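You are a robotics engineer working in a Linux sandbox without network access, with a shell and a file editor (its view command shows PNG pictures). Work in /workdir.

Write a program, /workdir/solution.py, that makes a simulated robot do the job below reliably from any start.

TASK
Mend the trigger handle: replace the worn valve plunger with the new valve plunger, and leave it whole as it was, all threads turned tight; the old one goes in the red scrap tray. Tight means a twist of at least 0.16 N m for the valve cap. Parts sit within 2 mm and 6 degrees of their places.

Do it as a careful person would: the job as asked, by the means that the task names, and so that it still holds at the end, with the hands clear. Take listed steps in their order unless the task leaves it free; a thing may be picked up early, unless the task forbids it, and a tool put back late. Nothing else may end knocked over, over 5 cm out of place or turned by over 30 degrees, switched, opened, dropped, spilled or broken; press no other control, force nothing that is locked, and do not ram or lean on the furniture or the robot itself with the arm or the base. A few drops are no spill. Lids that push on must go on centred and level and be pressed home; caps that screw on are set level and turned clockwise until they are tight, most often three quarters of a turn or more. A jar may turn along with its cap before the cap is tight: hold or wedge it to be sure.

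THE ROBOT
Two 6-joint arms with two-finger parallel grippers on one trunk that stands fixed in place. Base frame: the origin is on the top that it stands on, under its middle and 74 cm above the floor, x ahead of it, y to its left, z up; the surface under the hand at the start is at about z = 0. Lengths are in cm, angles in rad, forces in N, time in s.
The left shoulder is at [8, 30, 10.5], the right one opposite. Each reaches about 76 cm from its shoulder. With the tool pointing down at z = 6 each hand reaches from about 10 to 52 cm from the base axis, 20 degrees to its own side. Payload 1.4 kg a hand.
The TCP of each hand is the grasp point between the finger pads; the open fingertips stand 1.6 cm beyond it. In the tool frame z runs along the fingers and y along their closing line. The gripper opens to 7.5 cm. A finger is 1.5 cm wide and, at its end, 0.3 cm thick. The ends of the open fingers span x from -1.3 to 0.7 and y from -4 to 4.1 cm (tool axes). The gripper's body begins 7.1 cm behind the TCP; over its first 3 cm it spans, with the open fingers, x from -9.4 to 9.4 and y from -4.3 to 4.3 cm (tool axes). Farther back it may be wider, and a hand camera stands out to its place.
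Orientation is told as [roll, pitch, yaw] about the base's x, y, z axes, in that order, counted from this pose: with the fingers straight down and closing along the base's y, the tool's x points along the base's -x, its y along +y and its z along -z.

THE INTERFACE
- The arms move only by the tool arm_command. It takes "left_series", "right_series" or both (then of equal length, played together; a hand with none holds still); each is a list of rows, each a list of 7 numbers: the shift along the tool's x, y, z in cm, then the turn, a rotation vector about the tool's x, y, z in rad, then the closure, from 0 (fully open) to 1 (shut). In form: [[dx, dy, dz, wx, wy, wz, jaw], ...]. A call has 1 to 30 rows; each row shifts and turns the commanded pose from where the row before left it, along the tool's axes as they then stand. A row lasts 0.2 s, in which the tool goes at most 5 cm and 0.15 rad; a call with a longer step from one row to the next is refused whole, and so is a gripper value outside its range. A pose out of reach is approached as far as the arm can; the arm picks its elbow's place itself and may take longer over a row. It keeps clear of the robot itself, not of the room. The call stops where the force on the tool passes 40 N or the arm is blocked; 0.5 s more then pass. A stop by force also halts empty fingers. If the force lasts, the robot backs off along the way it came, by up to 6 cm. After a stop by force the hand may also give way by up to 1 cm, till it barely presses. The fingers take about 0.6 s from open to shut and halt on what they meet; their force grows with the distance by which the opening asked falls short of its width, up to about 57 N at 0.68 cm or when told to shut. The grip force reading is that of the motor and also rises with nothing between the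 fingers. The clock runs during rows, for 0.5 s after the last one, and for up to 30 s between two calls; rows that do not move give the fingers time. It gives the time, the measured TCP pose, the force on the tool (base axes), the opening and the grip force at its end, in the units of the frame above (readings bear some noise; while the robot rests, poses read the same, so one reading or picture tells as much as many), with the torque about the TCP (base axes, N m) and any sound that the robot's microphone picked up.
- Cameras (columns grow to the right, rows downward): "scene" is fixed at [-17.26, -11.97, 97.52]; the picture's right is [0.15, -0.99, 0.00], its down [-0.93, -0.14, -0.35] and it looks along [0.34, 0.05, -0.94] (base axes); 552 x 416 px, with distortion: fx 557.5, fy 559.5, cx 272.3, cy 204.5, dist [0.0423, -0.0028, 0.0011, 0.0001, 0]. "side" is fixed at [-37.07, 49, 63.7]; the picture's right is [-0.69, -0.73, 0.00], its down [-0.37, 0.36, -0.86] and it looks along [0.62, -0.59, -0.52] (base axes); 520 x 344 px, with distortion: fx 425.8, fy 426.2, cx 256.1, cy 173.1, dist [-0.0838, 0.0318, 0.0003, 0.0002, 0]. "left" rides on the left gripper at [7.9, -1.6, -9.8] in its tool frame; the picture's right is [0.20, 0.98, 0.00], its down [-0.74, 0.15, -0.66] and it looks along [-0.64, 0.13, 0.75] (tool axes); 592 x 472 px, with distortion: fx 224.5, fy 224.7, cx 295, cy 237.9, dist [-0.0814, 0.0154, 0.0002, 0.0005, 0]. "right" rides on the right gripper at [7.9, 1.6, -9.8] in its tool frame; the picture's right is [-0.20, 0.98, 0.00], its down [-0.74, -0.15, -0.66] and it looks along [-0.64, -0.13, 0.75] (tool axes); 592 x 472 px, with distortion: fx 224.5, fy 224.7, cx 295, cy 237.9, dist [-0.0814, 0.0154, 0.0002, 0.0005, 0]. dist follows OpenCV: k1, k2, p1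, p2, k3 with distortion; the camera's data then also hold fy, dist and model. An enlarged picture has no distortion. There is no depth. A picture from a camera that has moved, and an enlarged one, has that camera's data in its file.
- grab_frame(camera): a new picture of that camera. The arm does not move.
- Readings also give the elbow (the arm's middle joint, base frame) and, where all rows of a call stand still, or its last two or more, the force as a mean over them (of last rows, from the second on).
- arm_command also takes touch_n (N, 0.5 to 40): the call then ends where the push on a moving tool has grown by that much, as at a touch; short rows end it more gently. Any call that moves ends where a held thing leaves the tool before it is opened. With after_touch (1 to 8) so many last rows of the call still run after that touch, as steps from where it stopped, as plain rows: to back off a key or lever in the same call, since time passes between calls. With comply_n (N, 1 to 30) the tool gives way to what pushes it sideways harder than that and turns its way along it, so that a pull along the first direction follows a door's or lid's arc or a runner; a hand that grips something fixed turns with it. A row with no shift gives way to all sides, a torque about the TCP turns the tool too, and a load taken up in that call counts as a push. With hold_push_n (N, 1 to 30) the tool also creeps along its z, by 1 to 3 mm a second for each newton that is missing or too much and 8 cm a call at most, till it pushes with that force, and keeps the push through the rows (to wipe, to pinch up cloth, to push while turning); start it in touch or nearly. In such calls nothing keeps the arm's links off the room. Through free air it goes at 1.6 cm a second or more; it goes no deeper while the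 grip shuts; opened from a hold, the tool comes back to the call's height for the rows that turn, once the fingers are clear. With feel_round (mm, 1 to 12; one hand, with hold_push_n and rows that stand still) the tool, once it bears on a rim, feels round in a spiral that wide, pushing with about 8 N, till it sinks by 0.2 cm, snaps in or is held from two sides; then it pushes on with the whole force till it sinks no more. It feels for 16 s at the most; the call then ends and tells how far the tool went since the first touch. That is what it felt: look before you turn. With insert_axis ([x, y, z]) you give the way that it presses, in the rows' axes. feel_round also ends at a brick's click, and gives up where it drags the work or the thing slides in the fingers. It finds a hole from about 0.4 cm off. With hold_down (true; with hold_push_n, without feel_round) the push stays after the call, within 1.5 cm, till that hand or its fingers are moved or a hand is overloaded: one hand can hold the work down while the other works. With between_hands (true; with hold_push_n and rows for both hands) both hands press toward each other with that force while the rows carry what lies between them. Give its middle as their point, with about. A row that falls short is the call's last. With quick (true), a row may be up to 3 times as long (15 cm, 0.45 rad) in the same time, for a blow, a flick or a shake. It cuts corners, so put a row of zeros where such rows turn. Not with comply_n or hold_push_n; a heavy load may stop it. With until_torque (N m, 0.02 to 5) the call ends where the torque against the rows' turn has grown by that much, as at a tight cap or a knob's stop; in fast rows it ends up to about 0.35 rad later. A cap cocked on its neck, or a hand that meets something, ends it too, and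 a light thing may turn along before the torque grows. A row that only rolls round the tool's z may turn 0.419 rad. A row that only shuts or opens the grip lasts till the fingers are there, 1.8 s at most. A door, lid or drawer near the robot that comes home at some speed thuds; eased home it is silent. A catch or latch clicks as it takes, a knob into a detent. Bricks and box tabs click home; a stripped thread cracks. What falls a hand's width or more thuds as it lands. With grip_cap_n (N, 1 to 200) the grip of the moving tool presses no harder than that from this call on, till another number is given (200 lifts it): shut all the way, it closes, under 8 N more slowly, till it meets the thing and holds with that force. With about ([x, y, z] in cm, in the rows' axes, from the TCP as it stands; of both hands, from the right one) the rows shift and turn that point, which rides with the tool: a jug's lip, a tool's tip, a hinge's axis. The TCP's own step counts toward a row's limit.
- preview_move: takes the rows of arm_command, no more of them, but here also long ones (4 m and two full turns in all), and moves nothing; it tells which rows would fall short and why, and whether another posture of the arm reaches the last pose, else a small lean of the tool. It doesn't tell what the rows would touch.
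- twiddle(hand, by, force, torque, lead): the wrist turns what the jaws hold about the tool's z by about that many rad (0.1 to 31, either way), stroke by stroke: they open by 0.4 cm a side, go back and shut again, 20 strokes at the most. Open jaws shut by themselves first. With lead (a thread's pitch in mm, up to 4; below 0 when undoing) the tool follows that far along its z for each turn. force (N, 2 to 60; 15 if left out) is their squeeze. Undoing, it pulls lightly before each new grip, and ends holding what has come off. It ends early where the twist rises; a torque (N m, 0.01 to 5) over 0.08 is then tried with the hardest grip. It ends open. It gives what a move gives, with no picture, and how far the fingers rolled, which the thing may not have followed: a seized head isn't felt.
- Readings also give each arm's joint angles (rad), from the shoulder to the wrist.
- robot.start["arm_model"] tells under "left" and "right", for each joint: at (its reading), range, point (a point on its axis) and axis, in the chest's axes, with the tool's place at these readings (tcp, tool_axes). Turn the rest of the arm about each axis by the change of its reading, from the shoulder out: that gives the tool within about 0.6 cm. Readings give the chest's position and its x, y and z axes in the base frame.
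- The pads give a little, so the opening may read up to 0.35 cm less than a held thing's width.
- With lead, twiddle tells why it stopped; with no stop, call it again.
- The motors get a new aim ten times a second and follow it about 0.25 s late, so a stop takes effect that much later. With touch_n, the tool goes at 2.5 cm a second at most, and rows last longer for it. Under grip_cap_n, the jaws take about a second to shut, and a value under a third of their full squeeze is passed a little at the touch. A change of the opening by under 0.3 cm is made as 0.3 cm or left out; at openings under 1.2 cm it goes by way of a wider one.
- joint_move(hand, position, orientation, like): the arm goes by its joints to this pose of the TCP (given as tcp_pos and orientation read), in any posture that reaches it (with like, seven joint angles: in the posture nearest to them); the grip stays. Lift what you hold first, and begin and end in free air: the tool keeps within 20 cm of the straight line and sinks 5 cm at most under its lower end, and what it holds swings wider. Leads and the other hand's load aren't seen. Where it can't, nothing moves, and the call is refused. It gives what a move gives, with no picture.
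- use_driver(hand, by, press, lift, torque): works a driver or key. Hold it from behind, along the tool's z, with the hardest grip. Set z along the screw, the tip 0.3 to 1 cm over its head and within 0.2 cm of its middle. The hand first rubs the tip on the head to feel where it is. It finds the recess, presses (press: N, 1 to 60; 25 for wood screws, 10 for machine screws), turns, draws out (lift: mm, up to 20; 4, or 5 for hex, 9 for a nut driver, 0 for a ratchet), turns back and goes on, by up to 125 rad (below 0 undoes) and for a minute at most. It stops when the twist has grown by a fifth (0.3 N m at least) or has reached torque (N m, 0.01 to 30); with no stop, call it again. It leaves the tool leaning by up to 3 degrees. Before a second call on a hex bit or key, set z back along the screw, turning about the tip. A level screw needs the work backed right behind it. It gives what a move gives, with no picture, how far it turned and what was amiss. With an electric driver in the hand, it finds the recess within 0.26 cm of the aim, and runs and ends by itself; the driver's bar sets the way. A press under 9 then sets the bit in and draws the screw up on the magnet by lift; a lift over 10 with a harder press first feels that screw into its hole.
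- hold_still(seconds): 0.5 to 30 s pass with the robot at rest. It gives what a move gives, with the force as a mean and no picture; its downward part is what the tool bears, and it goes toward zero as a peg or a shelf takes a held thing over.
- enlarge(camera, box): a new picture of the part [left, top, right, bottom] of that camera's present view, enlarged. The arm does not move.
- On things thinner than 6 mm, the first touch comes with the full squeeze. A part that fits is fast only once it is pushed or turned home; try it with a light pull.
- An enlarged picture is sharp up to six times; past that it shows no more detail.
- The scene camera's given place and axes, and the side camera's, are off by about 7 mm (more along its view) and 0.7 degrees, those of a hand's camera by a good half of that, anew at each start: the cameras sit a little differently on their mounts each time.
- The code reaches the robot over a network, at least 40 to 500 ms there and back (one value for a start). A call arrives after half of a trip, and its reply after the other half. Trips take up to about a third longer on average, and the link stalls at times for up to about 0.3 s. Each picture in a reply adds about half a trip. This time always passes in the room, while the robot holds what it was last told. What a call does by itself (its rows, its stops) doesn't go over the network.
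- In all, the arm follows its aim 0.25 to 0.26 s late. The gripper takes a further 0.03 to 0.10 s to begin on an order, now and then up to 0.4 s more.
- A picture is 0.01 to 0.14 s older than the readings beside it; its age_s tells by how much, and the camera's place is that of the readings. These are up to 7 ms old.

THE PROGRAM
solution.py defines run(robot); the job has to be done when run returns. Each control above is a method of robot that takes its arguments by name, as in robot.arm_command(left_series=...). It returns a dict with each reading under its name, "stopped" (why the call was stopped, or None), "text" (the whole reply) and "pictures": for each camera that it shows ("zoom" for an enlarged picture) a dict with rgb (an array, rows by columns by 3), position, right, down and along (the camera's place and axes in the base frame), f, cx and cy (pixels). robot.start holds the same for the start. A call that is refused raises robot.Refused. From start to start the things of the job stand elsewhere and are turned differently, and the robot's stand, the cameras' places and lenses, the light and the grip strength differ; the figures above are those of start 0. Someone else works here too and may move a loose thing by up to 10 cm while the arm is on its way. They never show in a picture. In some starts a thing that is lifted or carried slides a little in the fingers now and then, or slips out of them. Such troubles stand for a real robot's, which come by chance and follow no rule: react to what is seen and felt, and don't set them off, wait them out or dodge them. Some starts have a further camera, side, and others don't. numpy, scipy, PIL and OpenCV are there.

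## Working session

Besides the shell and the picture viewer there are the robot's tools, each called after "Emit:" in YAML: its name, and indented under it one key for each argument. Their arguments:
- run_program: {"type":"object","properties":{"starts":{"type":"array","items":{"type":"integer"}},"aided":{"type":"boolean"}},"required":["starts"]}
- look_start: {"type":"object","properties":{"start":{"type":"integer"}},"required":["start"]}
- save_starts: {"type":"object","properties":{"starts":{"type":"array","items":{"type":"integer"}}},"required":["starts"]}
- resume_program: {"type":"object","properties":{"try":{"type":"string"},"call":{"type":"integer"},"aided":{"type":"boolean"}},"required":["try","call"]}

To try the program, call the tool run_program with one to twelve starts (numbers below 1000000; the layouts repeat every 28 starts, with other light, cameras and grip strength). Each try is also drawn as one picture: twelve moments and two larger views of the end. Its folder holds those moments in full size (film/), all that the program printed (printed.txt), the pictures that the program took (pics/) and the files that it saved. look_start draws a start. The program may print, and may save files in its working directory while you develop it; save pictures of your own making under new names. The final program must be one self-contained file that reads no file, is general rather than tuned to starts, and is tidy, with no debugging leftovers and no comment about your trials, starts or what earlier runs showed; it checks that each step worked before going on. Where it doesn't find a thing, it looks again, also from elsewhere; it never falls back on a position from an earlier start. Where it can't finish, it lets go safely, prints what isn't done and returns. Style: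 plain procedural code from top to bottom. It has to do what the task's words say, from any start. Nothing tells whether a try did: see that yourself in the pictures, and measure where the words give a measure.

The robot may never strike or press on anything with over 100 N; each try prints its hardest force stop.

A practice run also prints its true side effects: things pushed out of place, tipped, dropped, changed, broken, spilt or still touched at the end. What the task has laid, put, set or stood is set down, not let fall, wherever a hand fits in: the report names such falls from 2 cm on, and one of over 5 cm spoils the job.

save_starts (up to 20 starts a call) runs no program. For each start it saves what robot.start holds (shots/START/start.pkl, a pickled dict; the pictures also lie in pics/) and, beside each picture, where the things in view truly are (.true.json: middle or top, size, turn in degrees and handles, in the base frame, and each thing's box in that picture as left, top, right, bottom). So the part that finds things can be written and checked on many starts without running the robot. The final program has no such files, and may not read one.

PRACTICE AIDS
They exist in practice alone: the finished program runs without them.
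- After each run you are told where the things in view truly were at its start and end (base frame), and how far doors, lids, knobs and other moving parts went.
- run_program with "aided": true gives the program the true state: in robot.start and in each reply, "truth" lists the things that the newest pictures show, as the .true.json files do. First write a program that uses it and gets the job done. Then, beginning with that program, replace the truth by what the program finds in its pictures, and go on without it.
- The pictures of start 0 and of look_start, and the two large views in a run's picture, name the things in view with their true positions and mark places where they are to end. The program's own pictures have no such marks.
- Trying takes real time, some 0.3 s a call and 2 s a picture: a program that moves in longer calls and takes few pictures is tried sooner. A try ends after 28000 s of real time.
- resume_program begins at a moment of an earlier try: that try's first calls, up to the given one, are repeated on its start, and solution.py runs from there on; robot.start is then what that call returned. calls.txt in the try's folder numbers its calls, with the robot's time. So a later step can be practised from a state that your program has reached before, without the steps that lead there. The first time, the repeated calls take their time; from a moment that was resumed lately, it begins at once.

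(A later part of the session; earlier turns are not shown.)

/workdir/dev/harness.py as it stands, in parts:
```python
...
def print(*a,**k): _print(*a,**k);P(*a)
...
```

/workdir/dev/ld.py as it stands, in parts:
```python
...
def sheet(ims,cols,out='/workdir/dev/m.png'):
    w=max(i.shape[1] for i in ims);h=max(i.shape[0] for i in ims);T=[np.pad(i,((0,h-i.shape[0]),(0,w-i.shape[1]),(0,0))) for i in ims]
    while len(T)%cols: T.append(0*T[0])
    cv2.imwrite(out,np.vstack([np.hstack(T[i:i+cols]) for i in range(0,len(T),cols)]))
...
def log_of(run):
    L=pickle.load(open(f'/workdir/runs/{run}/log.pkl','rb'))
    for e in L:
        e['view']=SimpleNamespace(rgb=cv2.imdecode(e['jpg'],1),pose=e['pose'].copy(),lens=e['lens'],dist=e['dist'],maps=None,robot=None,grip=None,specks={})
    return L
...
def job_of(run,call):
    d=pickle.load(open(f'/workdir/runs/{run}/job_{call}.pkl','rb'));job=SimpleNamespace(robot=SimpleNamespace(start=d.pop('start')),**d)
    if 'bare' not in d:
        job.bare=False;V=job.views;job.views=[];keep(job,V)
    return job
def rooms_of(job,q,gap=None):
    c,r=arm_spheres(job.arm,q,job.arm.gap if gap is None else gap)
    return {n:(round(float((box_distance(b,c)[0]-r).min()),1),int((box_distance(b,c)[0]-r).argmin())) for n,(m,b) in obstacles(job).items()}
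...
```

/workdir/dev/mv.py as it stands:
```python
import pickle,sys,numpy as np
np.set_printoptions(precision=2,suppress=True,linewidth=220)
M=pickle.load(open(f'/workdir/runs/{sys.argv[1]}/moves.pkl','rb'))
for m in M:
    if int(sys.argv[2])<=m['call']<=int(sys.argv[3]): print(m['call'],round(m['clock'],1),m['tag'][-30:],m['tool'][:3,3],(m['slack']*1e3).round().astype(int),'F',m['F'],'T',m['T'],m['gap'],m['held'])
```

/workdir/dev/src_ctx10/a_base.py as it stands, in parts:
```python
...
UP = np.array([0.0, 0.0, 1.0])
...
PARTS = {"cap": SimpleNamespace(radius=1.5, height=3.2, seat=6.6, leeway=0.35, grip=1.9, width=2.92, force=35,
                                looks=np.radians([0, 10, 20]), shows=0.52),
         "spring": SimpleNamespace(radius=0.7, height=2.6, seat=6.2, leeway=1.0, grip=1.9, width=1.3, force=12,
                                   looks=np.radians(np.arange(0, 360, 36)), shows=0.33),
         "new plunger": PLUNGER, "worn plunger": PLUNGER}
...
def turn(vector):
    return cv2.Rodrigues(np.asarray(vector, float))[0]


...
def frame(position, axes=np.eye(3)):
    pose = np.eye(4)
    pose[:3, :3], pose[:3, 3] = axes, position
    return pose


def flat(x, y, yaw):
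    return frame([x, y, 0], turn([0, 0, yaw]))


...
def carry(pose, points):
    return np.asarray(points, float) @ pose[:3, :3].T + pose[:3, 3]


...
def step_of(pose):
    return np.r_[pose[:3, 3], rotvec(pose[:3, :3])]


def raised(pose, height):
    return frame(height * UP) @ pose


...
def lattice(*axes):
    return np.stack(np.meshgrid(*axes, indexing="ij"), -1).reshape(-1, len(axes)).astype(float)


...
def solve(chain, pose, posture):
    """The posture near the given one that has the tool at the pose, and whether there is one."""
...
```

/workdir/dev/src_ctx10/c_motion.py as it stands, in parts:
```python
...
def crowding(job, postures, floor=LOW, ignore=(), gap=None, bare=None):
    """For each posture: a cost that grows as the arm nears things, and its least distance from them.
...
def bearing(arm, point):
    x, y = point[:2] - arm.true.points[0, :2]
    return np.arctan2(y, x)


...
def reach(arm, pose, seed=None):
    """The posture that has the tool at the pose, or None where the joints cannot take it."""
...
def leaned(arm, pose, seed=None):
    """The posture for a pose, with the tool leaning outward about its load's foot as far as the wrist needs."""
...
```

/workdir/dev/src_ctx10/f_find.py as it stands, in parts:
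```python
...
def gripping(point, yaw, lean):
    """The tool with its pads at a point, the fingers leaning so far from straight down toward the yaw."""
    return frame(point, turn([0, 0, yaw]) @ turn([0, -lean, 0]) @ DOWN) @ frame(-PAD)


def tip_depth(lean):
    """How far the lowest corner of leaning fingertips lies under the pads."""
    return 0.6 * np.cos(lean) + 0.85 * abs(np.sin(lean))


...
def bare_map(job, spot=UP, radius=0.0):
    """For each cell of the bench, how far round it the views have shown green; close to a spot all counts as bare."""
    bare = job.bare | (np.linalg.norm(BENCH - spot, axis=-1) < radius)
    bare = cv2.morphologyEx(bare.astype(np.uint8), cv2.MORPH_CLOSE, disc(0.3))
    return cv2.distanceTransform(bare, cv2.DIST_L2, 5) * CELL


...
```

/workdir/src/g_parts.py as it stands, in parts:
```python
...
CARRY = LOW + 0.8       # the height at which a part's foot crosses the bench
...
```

View /workdir/runs/036_start1519/film.png

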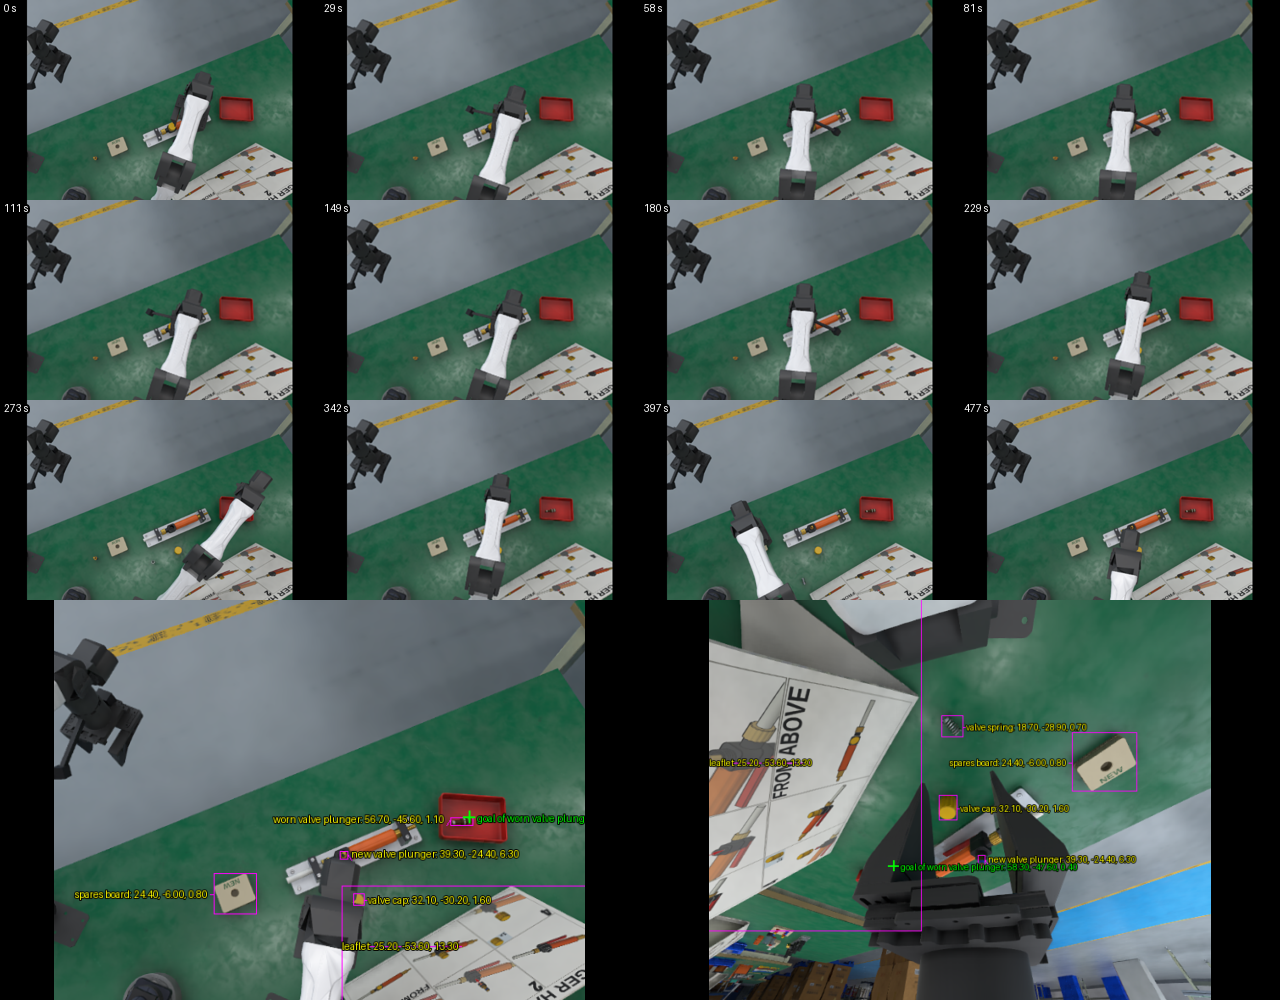

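```bash
cd /workdir && sed -n 53,67p runs/036_start1519/trace.txt | sed 's/slack \[[^]]*\]//; s/  */ /g' | cut -c1-170; sed -n 95,179p runs/036_start1519/trace.txt | sed 's/slack \[[^]]*\]//; s/  */ /g' | cut -c1-130; cat dev/t61.py dev/ld.py
```

```text
[208s c91] > take_from_valve spring
[215s c93] travel -> True tcp [ 39.15 -24.48 12.17] tilt[0.3 0.1] gap 3.54
[224s c100] settle -> 0.23 tcp [ 39.33 -24.35 9.27] tilt[0.3 0. ] gap 3.54
[229s c102] close_on spring 3.00 -> True tcp [ 39.4 -24.32 11.98] tilt[0.5 0.2] gap 1.25 foot [ 39.19 -24.35 8.87] tilt[ 0. -0.]
[229s c103] fit spring share 0.62 n 102 at [ 39.28 -24.33 9.06] tilt[0.7 0.1] d [0.09 0.03 0.19] 
[229s c103] take_from_valve spring -> True 
[229s c103] > park spring
[235s c104] travel -> True tcp [ 24.07 -22.18 8.42] tilt[ 1.6 -0.2] gap 1.25 foot [ 24.02 -22.13 5.5 ] tilt[-0.4 -0.2]
[235s c105] crowded [ 24. -22. 0.] -> False 
[235s c106] fit spring share 0.71 n 107 at [ 24.1 -22.16 5.24] tilt[-0.9 -0.3] d [ 0.08 -0.03 -0.26] 
[240s c107] settle 0.15 2 -> 0.12 tcp [ 23.96 -22.03 3.87] tilt[ 0.4 -0.6] gap 1.25 foot [ 23.92 -22.04 0.7 ] tilt[0.4 0.1]
[246s c112] lower 0.80 -0.90 -> 0.01 tcp [ 23.96 -22. 3.18] tilt[ 0.5 -0.5] gap 1.25 foot [ 23.93 -22.01 0.01] tilt[0.2 0. ]
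[252s c116] fit spring share 0.52 n 43 at [ 24.06 -22.01 -0.06] tilt[ 0.1 -1.3] d [ 0.13 -0. -0.07] 
[252s c116] stands spring -> True 
[252s c116] park spring -> True 
[354s c179] > take_from_bench spring
[358s c181] travel -> True tcp [ 24.28 -21.99 8.49] tilt[1.1 0.3] gap 3.67
[358s c182] fit spring NONE 
[358s c182] stands spring -> False 
[358s c182] > find spring
[362s c183] travel -> True tcp [ 24.12 -22.13 10.84] tilt[-0.2 -0.1] gap 3.67
[362s c183] lookout [ 24.06 -22.01 -0.06] -> True 
[362s c184] fit spring NONE 
[362s c184] stands spring -> False 
[362s c186] fit spring NONE 
[362s c186] fallen spring NOT 
[362s c187] fit spring NONE 
[362s c187] fallen spring share 0.40 at [ 24.26 -10.06 0.79] tilt[41.1 40. ] 
[362s c187] sight spring -> True 
[362s c187] find spring -> None 
[373s c188] > stand_up spring
[376s c189] travel -> True tcp [25.76 -8.55 7.02] tilt[0.2 0.3] gap 3.67
[380s c192] RESYNC
[384s c195] RESYNC
[384s c195] settle 0.15 3 -> 0.67 tcp [25.48 -8.63 3.35] tilt[0.1 0.3] gap 3.65
[385s c196] lower 1 -0.90 -> 1.51 tcp [25.49 -8.69 3.21] tilt[0. 0.4] gap 3.65
[394s c200] close_on spring 5.30 -> False tcp [25.4 -8.98 8.49] tilt[-0.9 -1.5] gap 3.5
[394s c200] > find spring
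[396s c201] travel -> True tcp [24.27 -9.87 11.38] tilt[0.5 0.4] gap 3.5
[396s c201] lookout [ 24.26 -10.06 0.79] -> True 
[396s c202] sight spring -> False 
[396s c205] > search spring
[401s c206] travel -> True tcp [ 16.08 -19.76 10.54] tilt[-0.7 -0.6] gap 3.5
[401s c206] lookout [ 18.45 -29.38 0. ] 11 0 -> True 
[401s c207] fit spring NONE 
[401s c207] stands spring -> False 
[401s c209] fit spring NONE 
[401s c209] fallen spring NOT 
[401s c210] fit spring NONE 
[401s c210] fallen spring NOT 
[401s c210] sight spring -> False 
[412s c211] travel -> True tcp [ 16.36 -19.68 10.7 ] tilt[-0.9 -0.8] gap 3.5
[412s c211] lookout [ 18.45 -29.38 0. ] 11 1.40 -> True 
[412s c212] fit spring NONE 
[412s c212] stands spring -> False 
[412s c214] fit spring NONE 
[412s c214] fallen spring NOT 
[412s c215] fit spring NONE 
[412s c215] fallen spring NOT 
[412s c215] sight spring -> False 
[412s c215] lookout [ 14.82 -32.57 0. ] 11 0 -> False 
[412s c215] lookout [ 14.82 -32.57 0. ] 11 1.40 -> False 
[426s c216] travel -> True tcp [ 43.62 -18.95 10.82] tilt[3.4 1.1] gap 3.5
[426s c216] lookout [ 42.34 -19.22 0. ] 11 0 -> True 
[426s c217] fit spring NONE 
[426s c217] stands spring -> False 
[426s c218] sight spring -> False 
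[432s c219] travel -> True tcp [ 41.56 -19.55 10.17] tilt[-2.8 -1.2] gap 3.5
[432s c219] lookout [ 42.34 -19.22 0. ] 11 1.40 -> True 
[432s c220] fit spring NONE 
[432s c220] stands spring -> False 
[432s c221] sight spring -> False 
[441s c222] travel -> True tcp [ -1.04 -22.37 11.08] tilt[-0.4 0.8] gap 3.5
[441s c222] lookout [ 8.68 -20.53 0. ] 11 0 -> True 
[441s c223] fit spring NONE 
[441s c223] stands spring -> False 
[441s c225] fit spring NONE 
[441s c225] fallen spring NOT 
[441s c225] sight spring -> False 
[451s c226] travel -> True tcp [ 2.93 -19.95 10.82] tilt[-0.3 0.3] gap 3.5
[451s c226] lookout [ 3.34 -20.56 0. ] 11 0 -> True 
[451s c227] fit spring NONE 
[451s c227] stands spring -> False 
[451s c229] fit spring NONE 
[451s c229] fallen spring NOT 
[451s c230] fit spring NONE 
[451s c230] fallen spring NOT 
[451s c230] sight spring -> False 
[466s c231] travel -> True tcp [ 18.73 -27.62 11.08] tilt[-1.8 -0.5] gap 3.5
[466s c231] lookout [ 19.52 -27.62 0. ] 11 0 -> True 
[466s c232] fit spring NONE 
[466s c232] stands spring -> False 
[466s c234] fit spring NONE 
[466s c234] fallen spring share 0.44 at [ 19.8 -27.93 0.14] tilt[-43.7 -37. ] 
[466s c234] sight spring -> True 
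[466s c234] search spring -> None 
[466s c234] find spring -> None 
[466s c234] stand_up spring -> None 
[472s c235] > stand_up spring
[472s c235] Stopped: the spring has fallen where the hand cannot pick it up. Not done: put the spring back; screw the cap on tight
import sys
exec(open('/workdir/dev/ld.py').read())
run=sys.argv[1];calls=[int(c) for c in sys.argv[2:]]
L=log_of(run);ims=[]
for e in L:
    if e['call'] in calls:
        im=e['view'].rgb[:,:,::-1].copy();im=cv2.resize(im,(444,354),interpolation=cv2.INTER_AREA)
        cv2.putText(im,f"c{e['call']} {e['tag'][-30:]}",(4,16),0,.5,(255,255,255),1);ims.append(im)
sheet(ims,4)
import glob,pickle,sys,time,os
sys.path.insert(0,'/workdir/dev');from lay import truth as TR
for _f in sorted(glob.glob('/workdir/src/*.py')): exec(compile(open(_f).read(),_f,'exec'))
np.set_printoptions(precision=2,suppress=True,linewidth=200)
def start_of(s): return pickle.load(open(f'/workdir/shots/{s}/start.pkl','rb'))
def sheet(ims,cols,out='/workdir/dev/m.png'):
    w=max(i.shape[1] for i in ims);h=max(i.shape[0] for i in ims);T=[np.pad(i,((0,h-i.shape[0]),(0,w-i.shape[1]),(0,0))) for i in ims]
    while len(T)%cols: T.append(0*T[0])
    cv2.imwrite(out,np.vstack([np.hstack(T[i:i+cols]) for i in range(0,len(T),cols)]))
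def drawfit(view,model,pose,S=1):
    im=cv2.resize(view.rgb[:,:,::-1],None,fx=S,fy=S,interpolation=cv2.INTER_CUBIC).copy()
    e=model(carry(inverse(pose),view.pose[:3,3]));u,n,seen=edge_pixels(view,pose,e)
    for p,s in zip(u,seen):
        if abs(p).max()<2000: cv2.circle(im,tuple(np.round((p+.5)*S-.5).astype(int).tolist()),1,(255,0,255) if s else (0,255,255),-1)
    return im
def log_of(run):
    L=pickle.load(open(f'/workdir/runs/{run}/log.pkl','rb'))
    for e in L:
        e['view']=SimpleNamespace(rgb=cv2.imdecode(e['jpg'],1),pose=e['pose'].copy(),lens=e['lens'],dist=e['dist'],maps=None,robot=None,grip=None,specks={})
    return L
def refine(items,model_of,g,steps,spread_g=None,rounds=5,widths=(2,1.5),extra=None):
    """items: namespaces view,image,pose,prior,spread,grain,arg ; model_of(g,arg)->model(eye). BA over dict g (keys in steps)."""
    keys=list(steps);g0=dict(g)
    for it in range(rounds):
        H=np.diag([1/steps[k]**2 for k in keys]);b=-H@np.array([g[k]-g0[k] for k in keys]);n=0;tot=0;rs=[]
        for d in items:
            m=model_of(g,d.arg);f=fit_edges(d.view,d.image,m,d.pose,d.prior,d.spread,widths,d.grain);d.pose=f.pose;d.fit=f
            if f.share<getattr(d,'least',.5): continue
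            eye=carry(inverse(d.pose),d.view.pose[:3,3]);E=m(eye);u,nr,seen=edge_pixels(d.view,d.pose,E)
            ms,fo=find_edges(d.image,u,nr,E,widths[-1],d.grain);ok=fo&seen;t=u+nr*ms[:,None]
            def res(E,pose): return np.r_[((project(d.view,carry(pose,E[ok,:3]))-t[ok])*nr[ok]).sum(1)/d.grain/.5,step_of(inverse(d.prior)@pose)/d.spread]
            r=res(E,d.pose);Jg=[]
            for k in keys:
                E2=model_of({**g,k:g[k]+1e-4},d.arg)(eye)
                Jg.append((res(E2,d.pose)-r)/1e-4 if len(E2)==len(E) else 0*r)
            Jg=np.array(Jg).T;Jp=np.array([(res(E,d.pose@nudge(s))-r)/1e-4 for s in 1e-4*np.eye(6)]).T
            K=np.eye(len(MIXES))[E[ok,9].astype(int)];nb=len(MIXES)
            Jp=np.vstack([np.c_[Jp,np.vstack([K,np.zeros((6,nb))])],np.c_[np.zeros((nb,6)),2*np.eye(nb)]]);Jg=np.vstack([Jg,np.zeros((nb,len(keys)))]);r=np.r_[r,np.zeros(nb)]
            w=np.r_[1/np.sqrt(1+(r[:ok.sum()]/1.0)**2),np.ones(6+nb)];Jg*=w[:,None];Jp*=w[:,None];r=r*w
            Q=lambda X:X-Jp@np.linalg.lstsq(Jp,X,rcond=None)[0]
            H+=Jg.T@Q(Jg);b-=Jg.T@Q(r);n+=1;tot+=f.share
        dx=np.linalg.solve(H,b)
        for k,v in zip(keys,dx): g[k]+=v
        print(it,n,round(tot/max(n,1),3),'maxstep',np.abs(dx).max().round(3),flush=True)
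    print({k:round(float(v),3) for k,v in g.items()});print('sd',dict(zip(keys,np.sqrt(np.diag(np.linalg.inv(H))).round(3).tolist())))
    return g
def recal(run,s,verbose=False):
    """calibrate again from a log, as the program would; returns arm, other, handle, log"""
    L=log_of(run);h=L[0]['cam'];st=start_of(s);a=make_arm(st,h);o=make_arm(st,'left' if h=='right' else 'right');cam0=a.camera;H=L[0]['places']['handle'];exp=step_of(H)[[0,1,5]];S=[];pics=[st['pictures'][h]]
    for e in L:
        if e['tag']!='cal' or e['box']: continue
        v=e['view'];a.angles=e['angles'];a.heading=e['heading'];pics.append({**pics[0],'rgb':v.rgb});F=fit_fingers(pics,cam0)
        if not S: a.camera=inverse(F.pose)
        v.pose=tool_now(a)@a.camera;v.robot=robot_depth(v,[a,o]);guess=H
        if len(S)<2:
            place,score=locate([v],HANDLE_PROBES,.6,guess[:2,3],8);guess=flat(*place) if score>.4 else guess
        f=fit_handle(v,guess,rough=len(S)<4)
        if f:
            if verbose: print('   ',round(f.share,2),round(F.share,2),step_of(inverse(guess@frame(9*UP))@f.pose@frame(9*UP))*[1,1,1,57,57,57])
            S.append(make_sighting(a,v,f));a.true,a.camera,H,ms=solve_calibration(a,S,F,exp)
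    print(run,len(S),np.degrees(a.read.zero-a.true.zero).round(1),step_of(a.true.tool@inverse(a.read.tool)).round(3),step_of(H)[[0,1,5]],TR(s)['valve cap']['centre'],ms.round(1))
    for e in L:
        a.angles=e['angles'];a.heading=e['heading'];a.gap=e['gap'];e['view'].pose=tool_now(a)@a.camera;e['view'].robot=robot_depth(e['view'],[a,o]);e['tool']=tool_now(a)
    return a,o,H,L
def job_of(run,call):
    d=pickle.load(open(f'/workdir/runs/{run}/job_{call}.pkl','rb'));job=SimpleNamespace(robot=SimpleNamespace(start=d.pop('start')),**d)
    if 'bare' not in d:
        job.bare=False;V=job.views;job.views=[];keep(job,V)
    return job
def rooms_of(job,q,gap=None):
    c,r=arm_spheres(job.arm,q,job.arm.gap if gap is None else gap)
    return {n:(round(float((box_distance(b,c)[0]-r).min()),1),int((box_distance(b,c)[0]-r).argmin())) for n,(m,b) in obstacles(job).items()}
def all_views(job,run,call):
    a=job.arm;keep=a.angles,a.gap,a.held;V=[]
    for e in log_of(run):
        if e['box'] is None and e['call']<=int(call):
            v=e['view'];a.angles=e['angles'];a.gap=e['gap'];a.held=None
            if e['cam']==a.hand: v.pose=tool_pose(a.true,a.angles)@a.camera
            v.robot=robot_depth(v,[a,job.other]);v.bare=None;V.append(v)
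    a.angles,a.gap,a.held=keep
    for v in job.views: v.bare=None
    first=sorted(glob.glob(f'/workdir/runs/{run}/job_*.pkl'),key=lambda f:int(f.split('_')[-1][:-4]))[0]
    V0=pickle.load(open(first,'rb'))['views'][:2]
    for v in V0: v.bare=None
    job.views=V0+V;job.recent=0
```

```bash
cd /workdir && python dev/t61.py 036_start1519 116 182 184 185 186 187 207 208 209 232 233 234; python - <<'EOF'
exec(open('/workdir/dev/ld.py').read())
for e in log_of('036_start1519'):
    if 110<e['call']<190: print(e['call'],e['cam'],e['box'],e['tag'],round(e['clock']))
EOF
python dev/mv.py 036_start1519 139 181 | cut -c1-150 | head -50; ls runs/036_start1519/film
```

```text
116 right [242, 134, 343, 214] park/stands 252
123 right [240, 164, 346, 248] take_from_valve 266
125 right None scrap 272
126 scene None scrap 272
127 side None scrap 272
139 right None scrap/in_tray 291
142 right [246, 147, 346, 227] take_from_bench/stands 300
144 right [237, 147, 347, 235] take_from_bench/stands 303
154 right [240, 163, 347, 248] take_from_bench 318
156 right [239, 164, 347, 250] insert 324
182 right [240, 134, 340, 215] take_from_bench/stands 358
184 right [245, 126, 345, 206] take_from_bench/find/sight/stands 362
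185 right None take_from_bench/find/sight 362
186 right [166, 26, 293, 127] take_from_bench/find/sight 362
187 right [354, 156, 454, 236] take_from_bench/find/sight 362
140 293.3 take_from_bench [ 56.26 -47.24  11.25] [  1  17 -21  16  14   0] F [-11.4   4.4  -5.7] T [ 0.04 -0.13  0.08] 3.17 None
141 300.2 take_from_bench/travel [16.77 -0.17 10.01] [  8 -20   7  -1  -7  16] F [3.8 7.4 2.2] T [-0.04 -0.04  0.08] 3.17 None
143 303.2 take_from_bench [17.08  0.98  6.6 ] [  4  23  22 -26  16  -4] F [0.2 0.6 3.2] T [-0.08  0.09  0.03] 3.17 None
145 305.5 take_from_bench [17.01  0.8   5.15] [  5  23  16 -19  16 -14] F [0.3 0.3 3.7] T [-0.06  0.13 -0.04] 3.17 None
146 306.7 take_from_bench/settle [17.06  0.9   4.94] [  5  22 -17  10   9  -6] F [-0.7 -8.6 -2.8] T [ 0.1   0.03 -0.06] 3.17 None
147 307.8 take_from_bench/settle [16.98  0.61  4.79] [ 5  9 12 12 17 -4] F [0.  2.4 2. ] T [ 0.11  0.04 -0.05] 3.17 None
148 309.0 take_from_bench/settle [17.01  0.61  4.82] [  8   3 -20   1  16  -1] F [-1.2 -4.3 -2.9] T [ 0.02  0.07 -0.02] 3.17 None
149 310.2 take_from_bench/settle [17.04  1.03  5.16] [  8 -27  -8  -4   8  -2] F [ 0.5  1.3 -3.5] T [0.01 0.   0.01] 3.17 None
150 311.4 take_from_bench/settle [17.03  0.96  5.11] [  0 -12  16  -2   9  -1] F [ 0.1  6.2 -0.3] T [-0.02 -0.01  0.01] 3.17 None
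151 312.6 take_from_bench/settle [17.01  0.92  5.04] [  0 -10  23  -6   3   0] F [1.7 5.1 1.3] T [-0.02  0.06 -0.02] 3.17 None
152 314.6 take_from_bench/close_on [16.98  0.8   4.97] [ 1 -8 18 -5  5  1] F [0.3 4.6 1.3] T [-0.07 -0.02 -0.01] 0.77 None
153 318.4 take_from_bench/close_on [17.05  0.77 10.07] [  3 -24 -23  20   3  -9] F [-0.1  0.4 -4. ] T [ 0.1   0.03 -0.07] 0.77 new plunger
155 323.9 insert/travel [ 39.04 -24.28  13.74] [  0  18 -24  14  11  10] F [-7.6 -1.7 -5.1] T [ 0.01 -0.1   0.09] 0.77 new plunger
157 326.2 insert [ 39.59 -24.08  11.92] [  1  16  18 -16 -12 -16] F [1.4 0.1 2. ] T [-0.11  0.05 -0.06] 0.77 new plunger
158 327.4 insert/settle [ 39.38 -24.22  12.15] [ -1 -26  13  11  14  -7] F [5.7 0.6 0.7] T [ 0.13 -0.08 -0.01] 0.77 new plunger
159 328.6 insert/settle [ 39.43 -24.21  12.1 ] [  0 -29  21 -16 -12  -4] F [7.6 1.7 2.7] T [-0.11  0.07 -0.04] 0.77 new plunger
160 329.8 insert/settle [ 39.22 -24.34  11.94] [  3 -30  14  -9  12  -1] F [9.5 1.9 2.7] T [0.03 0.08 0.  ] 0.77 new plunger
161 330.9 insert/settle [ 39.15 -24.25  11.95] [  7 -15 -30  14  -9  -2] F [-2.2 -0.7 -3.3] T [-0.09 -0.06  0.01] 0.77 new plunger
162 332.1 insert/settle [ 39.56 -24.23  12.22] [  8  21 -25  20  11   0] F [-8.7 -1.7 -4.1] T [ 0.05 -0.08 -0.02] 0.77 new plunger
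163 333.3 insert/settle [ 39.17 -24.25  12.03] [ 8  7 14 17  6  1] F [ 2.5 -0.2  1.9] T [ 0.02 -0.04 -0.03] 0.77 new plunger
164 334.5 insert/lower [ 39.43 -24.25  11.75] [  2  -2  15 -14   7  -1] F [ 3.6 -0.6  2. ] T [0.02 0.09 0.02] 0.77 new plunger
165 335.7 insert/lower [ 39.43 -24.24  11.45] [  6 -18  14 -13  -7  -8] F [7.  1.4 3. ] T [-0.09  0.06 -0.1 ] 0.77 new plunger
166 336.9 insert/lower [ 39.39 -24.23  11.04] [  3 -28  10 -11  12  18] F [9.5 1.7 2.2] T [-0.04  0.1   0.06] 0.77 new plunger
167 338.1 insert/lower [ 39.47 -24.23  10.97] [  6 -30  20 -17  10  14] F [8.6 0.5 3.2] T [-0.02  0.11  0.06] 0.77 new plunger
168 339.2 insert/lower [ 39.48 -24.22  10.59] [  2 -31  17 -14   6 -10] F [8.4 1.7 2.6] T [ 0.02  0.1  -0.07] 0.77 new plunger
169 340.4 insert/lower [ 39.48 -24.26  10.35] [  7 -30  19 -16   5  -4] F [8.7 1.  2.7] T [ 0.03  0.11 -0.05] 0.77 new plunger
170 341.6 insert/lower [ 39.49 -24.17  10.1 ] [  2 -29  19 -16   3  -5] F [8.  1.9 2.5] T [ 0.01  0.09 -0.04] 0.77 new plunger
171 342.8 insert/lower [ 39.46 -24.2    9.7 ] [  6 -26  13 -11   2  -6] F [8.3 0.8 1.5] T [-0.02  0.11 -0.07] 0.77 new plunger
172 344.0 insert/lower [ 39.48 -24.25   9.54] [  3 -13  19 -16  12 -12] F [5.6 1.5 2.6] T [ 0.03  0.08 -0.05] 0.77 new plunger
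173 345.2 insert/lower [ 39.45 -24.23   9.16] [  4   0  15 -13   9  16] F [ 3.6 -0.3  2.6] T [0.03 0.07 0.06] 0.77 new plunger
174 346.4 insert/lower [ 39.43 -24.14   8.85] [  1  18  16 -14  -8  11] F [ 1.1 -1.1  3.7] T [-0.07  0.08  0.08] 0.77 new plunger
175 347.5 insert/lower [ 39.43 -24.22   8.6 ] [  5  17  22 -21   4   1] F [-0.8 -0.3  4.5] T [ 0.1   0.06 -0.02] 0.77 new plunger
176 348.7 insert/lower [ 39.44 -24.19   8.68] [  1  -1  32 -32   2 -13] F [5.6 2.  6.9] T [-0.04  0.11 -0.06] 0.77 new plunger
177 349.9 insert [ 39.46 -24.27   8.72] [ 1 -4 -2 -3  2 -2] F [-0.2  0.5  0.1] T [ 0.07 -0.04 -0.03] 0.77 new plunger
178 351.3 insert [ 39.5  -24.49   8.75] [  6  -3  -2  -3 -11   5] F [-0.3 -0.6 -0.5] T [-0.07  0.01  0.06] 2.77 None
179 353.7 insert [ 39.63 -24.41  12.84] [  9 -11 -12  12  -8   5] F [-2.3 -1.6 -4.3] T [-0.06 -0.09  0.07] 2.77 None
180 355.1 take_from_bench [ 39.63 -24.4   12.88] [  9 -11 -10  10  -7   6] F [ 0.5 -0.2 -2.1] T [-0.09 -0.08  0.03] 3.67 None
181 357.9 take_from_bench/travel [ 24.28 -21.99   8.49] [  7 -15  18 -17  -9  20] F [5.9 0.2 2.8] T [-0.13  0.05  0.08] 3.67 None
00_0s.png
01_29s.png
02_58s.png
03_81s.png
04_111s.png
05_149s.png
06_180s.png
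07_229s.png
08_273s.png
09_342s.png
10_397s.png
11_477s.png
```

View /workdir/dev/m.png

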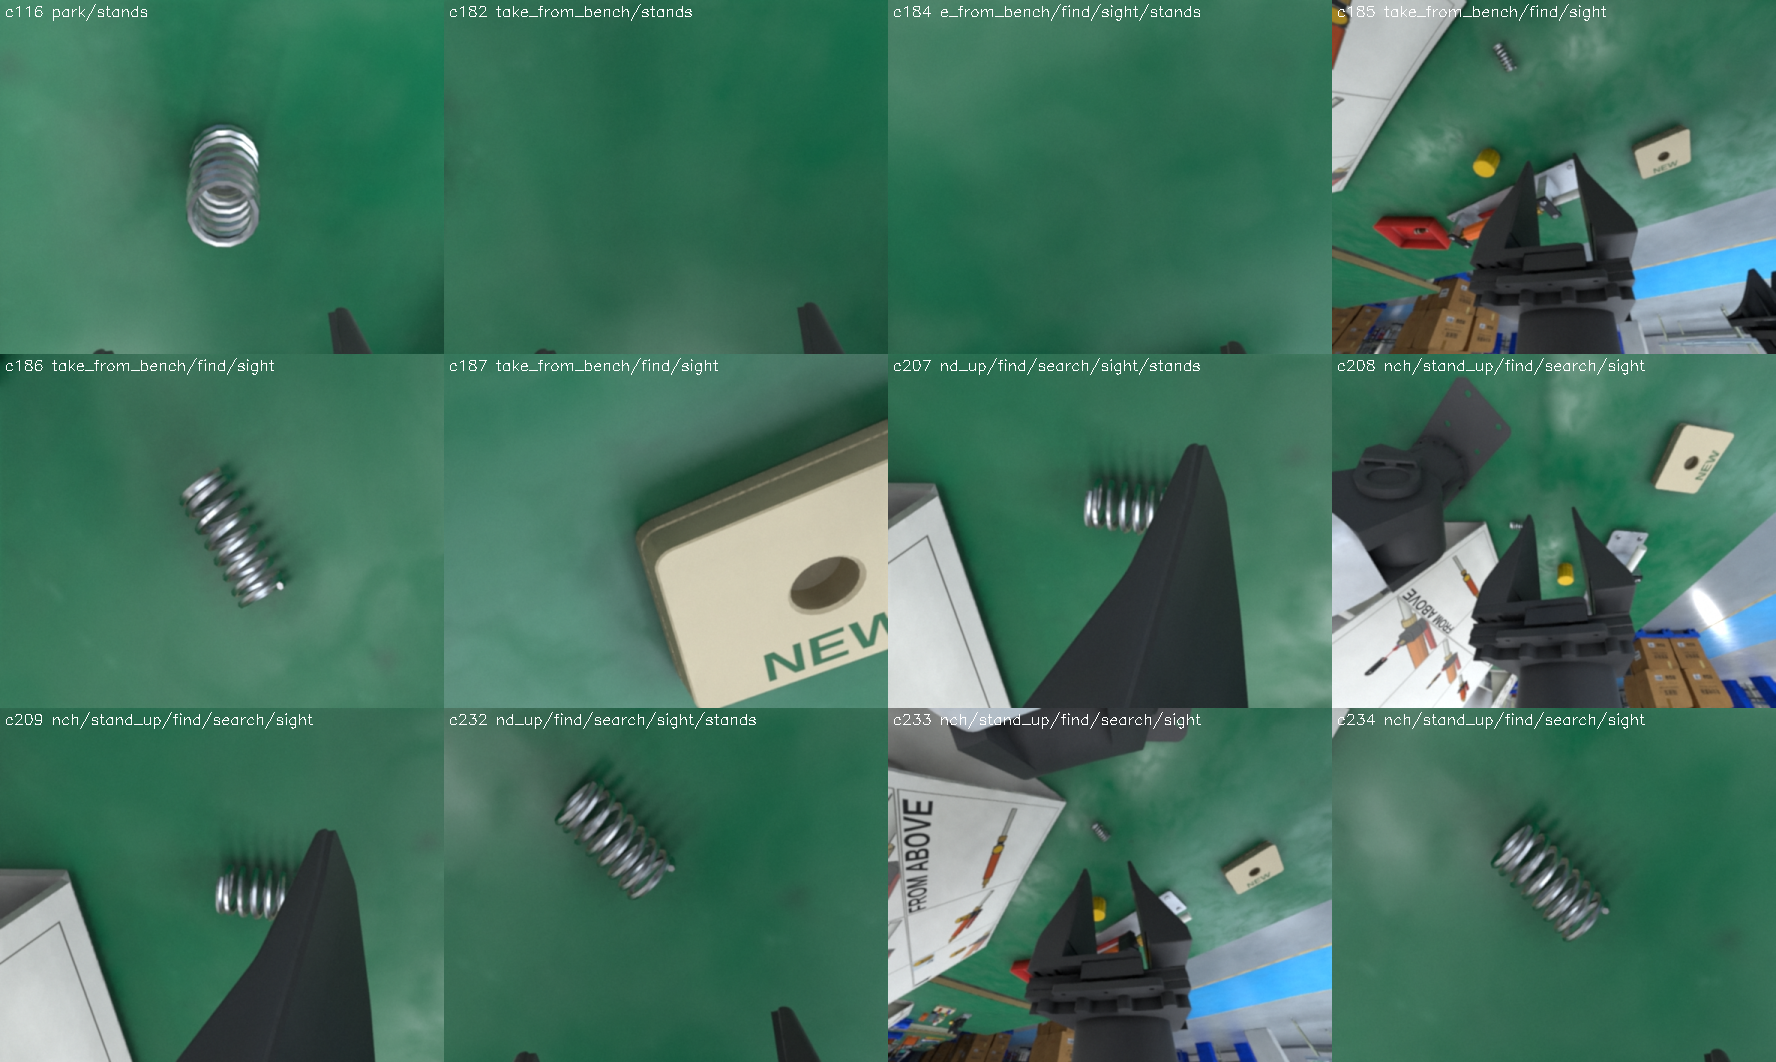

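```bash
cd /workdir && python - <<'EOF'
exec(open('/workdir/dev/ld.py').read())
ims=[]
for f in ('08_273s','09_342s','10_397s'):
    im=cv2.imread(f'runs/036_start1519/film/{f}.png');print(im.shape)
    ims.append(cv2.resize(im[230:400,170:420],None,fx=2.2,fy=2.2,interpolation=cv2.INTER_CUBIC))
for e in log_of('036_start1519'):
    if e['call'] in (125,127,139): ims.append(cv2.resize(e['view'].rgb[:,:,::-1],(550,400)))
sheet(ims,3)
EOF
cat runs/036_start1519/printed.txt; sed -n 116,125p runs/036_start1519/calls.txt | cut -c1-150
```

```text
(400, 640, 3)
(400, 640, 3)
(400, 640, 3)
Stopped: the spring has fallen where the hand cannot pick it up. Not done: put the spring back; screw the cap on tight.
116 252.0 s enlarge
117 254.5 s arm_command
118 257.2 s arm_command
119 259.6 s arm_command
120 260.7 s arm_command
121 262.9 s arm_command
122 265.9 s arm_command
123 266.2 s enlarge
124 272.2 s arm_command
125 272.4 s grab_frame
```

View /workdir/dev/m.png

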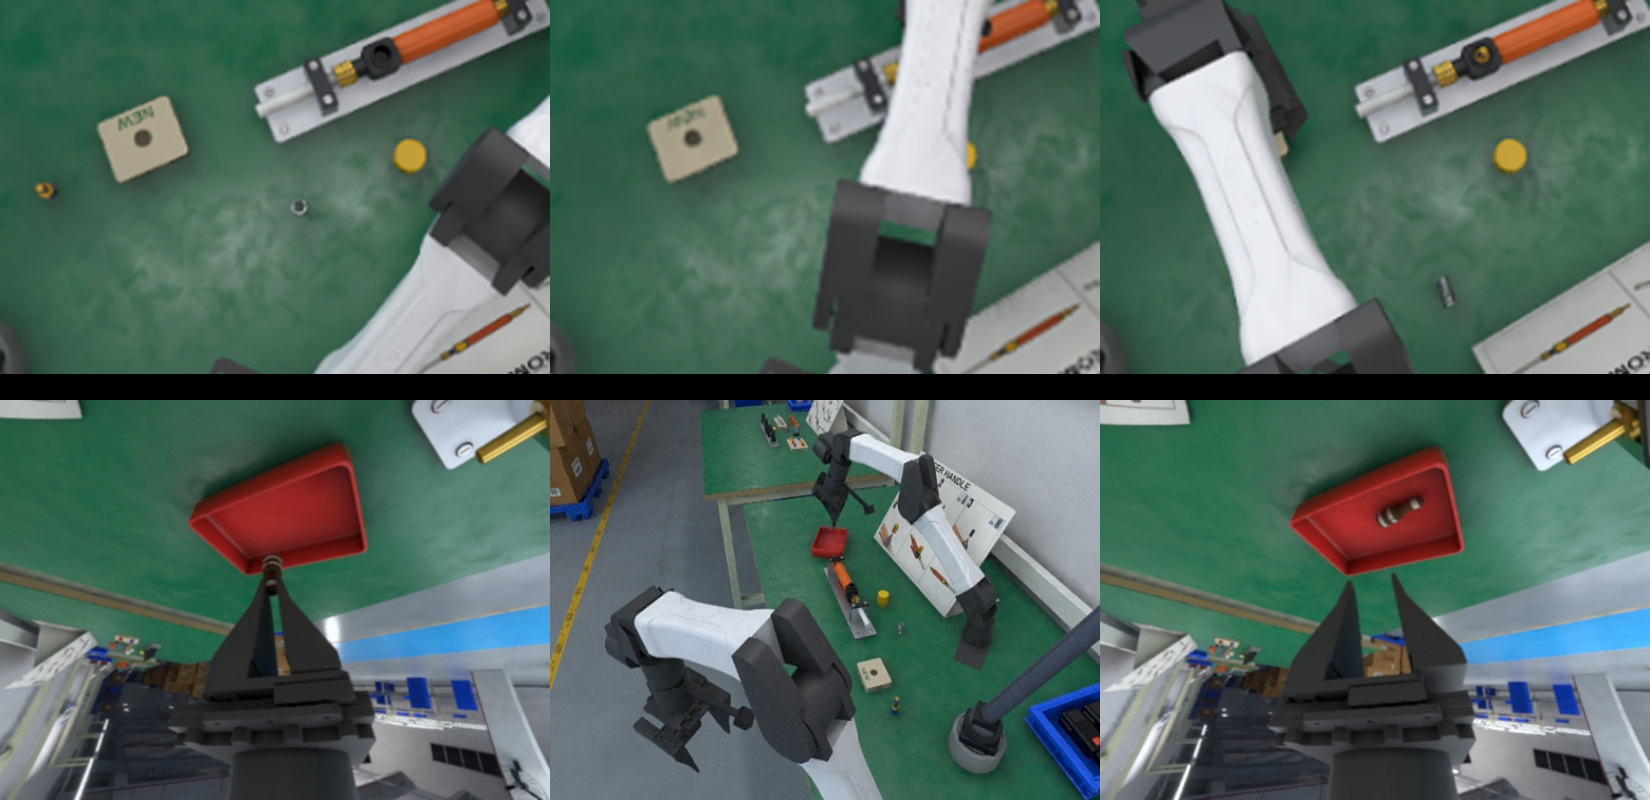

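```bash
cd /workdir && cat > dev/t85.py <<'EOF'
exec(open('/workdir/dev/ld.py').read())
job=job_of('036_start1519',235);arm=job.arm;name='spring';part=PARTS[name];lying=job.places[name]
print({k:step_of(v)[[0,1,5]] for k,v in job.places.items()});print(lying,arm.true.points[0],arm.limits.T)
bare=bare_map(job,carry(lying,part.height/2*UP),4);x,y,_=carry(lying,part.grip*UP)
for flip in (0,1):
  if flip: lying=lying@frame(part.height*UP,turn([np.pi,0,0]));x,y,_=carry(lying,part.grip*UP)
  ways = np.vstack([lattice([-0.55, -0.45, -0.35], [0], [np.pi]), lattice([0.6, 0.7, 0.8], [0], [0]),lattice([0, 0.25,-.25], [0, -0.45, 0.45], [0, np.pi])])
  for lean,skew,af in ways:
    pose = flat(x, y, skew) @ flat(-x, -y, 0) @ lying
    to_foot = np.arctan2(-pose[1, 2], -pose[0, 2])
    tool = gripping([x, y, max(part.radius, tip_depth(lean))], to_foot + af, lean)
    low=reach(arm,tool);q,ok=solve(arm.true,tool,[bearing(arm,tool[:3,3])*arm.true.axes[0,2],.3,1.4,1,1.57,0])
    high = None if low is None else leaned(arm, raised(tool, CARRY), low)
    print(flip,lean,skew,round(af),ok,q,low is not None,high is not None,end=' ')
    if high is not None:
        print(crowding(job,[low,high],-.5,[name],part.width+2.4,bare if abs(lean)>.3 else None),{k:v for k,v in rooms_of(job,low,3.7).items() if v[0]<1.5 and k!=name},end='')
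    print()
EOF
python dev/t85.py
```

```text
{'leaflet': array([ 25.  , -54.97,   2.46]), 'handle': array([ 39.2 , -24.27,   2.35]), 'tray': array([ 58.4 , -48.  ,  -1.31]), 'cap': array([ 31.97, -29.85,   0.  ]), 'spring': array([ 19.8 , -27.93,  -1.79])}
[[  0.02   0.65  -0.76  19.8 ]
 [  0.03  -0.76  -0.65 -27.93]
 [ -1.    -0.01  -0.04   0.14]
 [  0.     0.     0.     1.  ]] [  8.7  -29.56   5.85] [[-2.58 -1.54  0.03 -1.54  0.03 -2.06]
 [ 3.02  2.06  3.05  1.54  3.11  2.06]]
0 -0.55 0.0 3 True [-1.6  -0.54  2.85  1.09  1.16  0.81] True True (array([704.16, 573.64]), array([-4.93, -6.19])) {'leaflet': (-1.4, 61)}
0 -0.45 0.0 3 True [-1.45 -0.7   2.84  1.13  1.19  0.98] True True (array([521.45, 586.88]), array([-5.21, -6.44])) {'leaflet': (-3.1, 18)}
0 -0.35 0.0 3 True [-1.26 -0.83  2.82  1.16  1.24  1.2 ] True True (array([411.51, 582.93]), array([-5.15, -6.3 ])) {'leaflet': (-2.3, 18)}
0 0.6 0.0 0 True [-0.64 -1.    2.77  1.1   0.98 -1.25] True True (array([202.58, 191.54]), array([-5.59, -4.98])) {}
0 0.7 0.0 0 True [-0.92 -0.92  2.78  1.19  0.86 -1.58] True True (array([260.95, 240.3 ]), array([-5.32, -5.34])) {}
0 0.8 0.0 0 True [-1.17 -0.77  2.79  1.28  0.81 -1.94] True False 
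0 0.0 0.0 0 True [ 0.24 -0.5   2.61  0.91  1.55 -0.42] True True (array([49.19,  7.41]), array([-5.97, -0.74])) {}
0 0.0 0.0 3 True [-0.36 -0.88  2.73  1.17  1.56  2.12] False False 
0 0.0 -0.45 0 True [ 0.1  -0.47  2.59  0.9   1.55 -0.11] True True (array([56.07,  7.84]), array([-6.02, -1.89])) {}
0 0.0 -0.45 3 True [-0.12 -0.96  2.75  1.24  1.55  2.81] False False 
0 0.0 0.45 0 True [ 0.36 -0.56  2.64  0.95  1.55 -0.75] True True (array([32.45, 21.7 ]), array([-3.37, -1.31])) {}
0 0.0 0.45 3 True [-0.43 -0.77  2.71  1.08  1.56  1.61] True True (array([171.14, 190.09]), array([-4.64, -2.99])) {'leaflet': (0.3, 64)}
0 0.25 0.0 0 True [ 0.03 -0.8   2.7   0.93  1.4  -0.61] True True (array([69.75, 30.13]), array([-5.6, -2.5])) {}
0 0.25 0.0 3 True [ 0.05 -0.62  2.64  1.2   1.7   2.55] False False 
0 0.25 -0.45 0 True [ 0.04 -0.82  2.7   0.89  1.5  -0.17] True True (array([78.76, 24.1 ]), array([-4.93, -2.97])) {}
0 0.25 -0.45 3 True [ 0.04 -0.6   2.64  1.23  1.6   2.98] False False 
0 0.25 0.45 0 True [ 0.03 -0.76  2.68  0.99  1.33 -1.07] True True (array([64.54, 50.35]), array([-3.76, -2.04])) {'leaflet': (-0.9, 22)}
0 0.25 0.45 3 True [ 0.05 -0.66  2.65  1.15  1.77  2.1 ] False False 
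0 -0.25 0.0 0 True [ 0.34 -0.19  2.5   0.96  1.63 -0.3 ] True True (array([21.08,  1.28]), array([-3.77,  0.15])) {}
0 -0.25 0.0 3 True [-1.02 -0.92  2.8   1.17  1.31  1.46] True True (array([303.06, 539.82]), array([-5.28, -6.19])) {'leaflet': (-1.9, 25)}
0 -0.25 -0.45 0 True [ 0.13 -0.15  2.47  0.96  1.58 -0.07] True True (array([22.83,  2.09]), array([-3.5 , -0.67])) {'cap': (1.0, 64)}
0 -0.25 -0.45 3 True [-0.88 -1.26  2.83  1.34  1.34  2.07] False False 
0 -0.25 0.45 0 True [ 0.55 -0.28  2.56  0.96  1.69 -0.54] True True (array([16.92, 10.81]), array([-3.19, -0.66])) {}
0 -0.25 0.45 3 True [-0.88 -0.64  2.73  1.04  1.34  1.15] True True (array([142.74, 267.56]), array([-5.42, -4.25])) {'leaflet': (-1.1, 24)}
1 -0.55 0.0 3 True [ 0.43  0.19  2.31  1.06  1.69 -0.19] True True (array([0.65, 0.03]), array([0.43, 1.26])) {'handle': (0.9, 18)}
1 -0.45 0.0 3 True [ 0.41  0.08  2.36  1.02  1.67 -0.22] True True (array([3.09, 0.03]), array([-0.74,  1.25])) {}
1 -0.35 0.0 3 True [ 0.39 -0.03  2.41  0.98  1.65 -0.25] True True (array([7.99, 0.18]), array([-1.92,  0.87])) {}
1 0.6 0.0 0 True [ 0.32 -0.15  2.45  1.29  1.76  2.87] False False 
1 0.7 0.0 0 True [ 0.36 -0.03  2.4   1.33  1.77  2.92] False False 
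1 0.8 0.0 0 True [0.38 0.08 2.35 1.37 1.77 2.96] False False 
1 0.0 0.0 0 True [-0.22 -0.84  2.73  1.14  1.56  2.26] False False 
1 0.0 0.0 3 True [ 0.27 -0.44  2.58  0.88  1.55 -0.38] True True (array([45.08,  3.35]), array([-5.94, -0.73])) {}
1 0.0 -0.45 0 True [ 0.01 -0.91  2.74  1.19  1.55  2.95] False False 
1 0.0 -0.45 3 True [ 0.15 -0.42  2.57  0.87  1.55 -0.06] True True (array([52.51,  5.8 ]), array([-5.91, -1.19])) {}
1 0.0 0.45 0 True [-0.31 -0.73  2.7   1.06  1.56  1.72] True True (array([125.97, 127.05]), array([-4.45, -2.84])) {'leaflet': (1.0, 64)}
1 0.0 0.45 3 True [ 0.39 -0.5   2.61  0.91  1.55 -0.72] True True (array([20.78,  5.37]), array([-3.44, -0.22])) {}
1 0.25 0.0 0 True [ 0.11 -0.56  2.62  1.18  1.69  2.61] False False 
1 0.25 0.0 3 True [ 0.1  -0.75  2.68  0.88  1.41 -0.54] True True (array([62.59, 18.01]), array([-6.47, -2.81])) {}
1 0.25 -0.45 0 True [ 0.11 -0.55  2.62  1.2   1.59  3.05] False False 
1 0.25 -0.45 3 True [ 0.1  -0.76  2.69  0.85  1.52 -0.1 ] True True (array([76.82, 20.08]), array([-5.92, -3.02])) {}
1 0.25 0.45 0 True [ 0.11 -0.6   2.63  1.12  1.77  2.16] False False 
1 0.25 0.45 3 True [ 0.1  -0.71  2.67  0.94  1.34 -1.  ] True True (array([34.71, 19.  ]), array([-2.73, -1.1 ])) {'leaflet': (0.1, 22)}
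1 -0.25 0.0 0 True [-0.82 -0.95  2.8   1.14  1.31  1.67] True True (array([266.66, 460.17]), array([-5.02, -6.09])) {'leaflet': (-1.3, 65)}
1 -0.25 0.0 3 True [ 0.37 -0.15  2.46  0.95  1.63 -0.28] True True (array([15.13,  0.4 ]), array([-3.11,  0.55])) {}
1 -0.25 -0.45 0 True [-0.38 -1.29  2.83  1.28  1.41  2.57] False False 
1 -0.25 -0.45 3 True [ 0.17 -0.11  2.43  0.95  1.57 -0.04] True True (array([15.66,  0.96]), array([-2.78,  0.03])) {'cap': (0.3, 64)}
1 -0.25 0.45 0 True [-0.75 -0.65  2.73  1.02  1.32  1.27] True True (array([112.1 , 208.13]), array([-4.92, -3.58])) {'leaflet': (-0.6, 64)}
1 -0.25 0.45 3 True [ 0.56 -0.23  2.52  0.94  1.68 -0.53] True True (array([11.5 ,  0.95]), array([-2.78,  0.47])) {}
```

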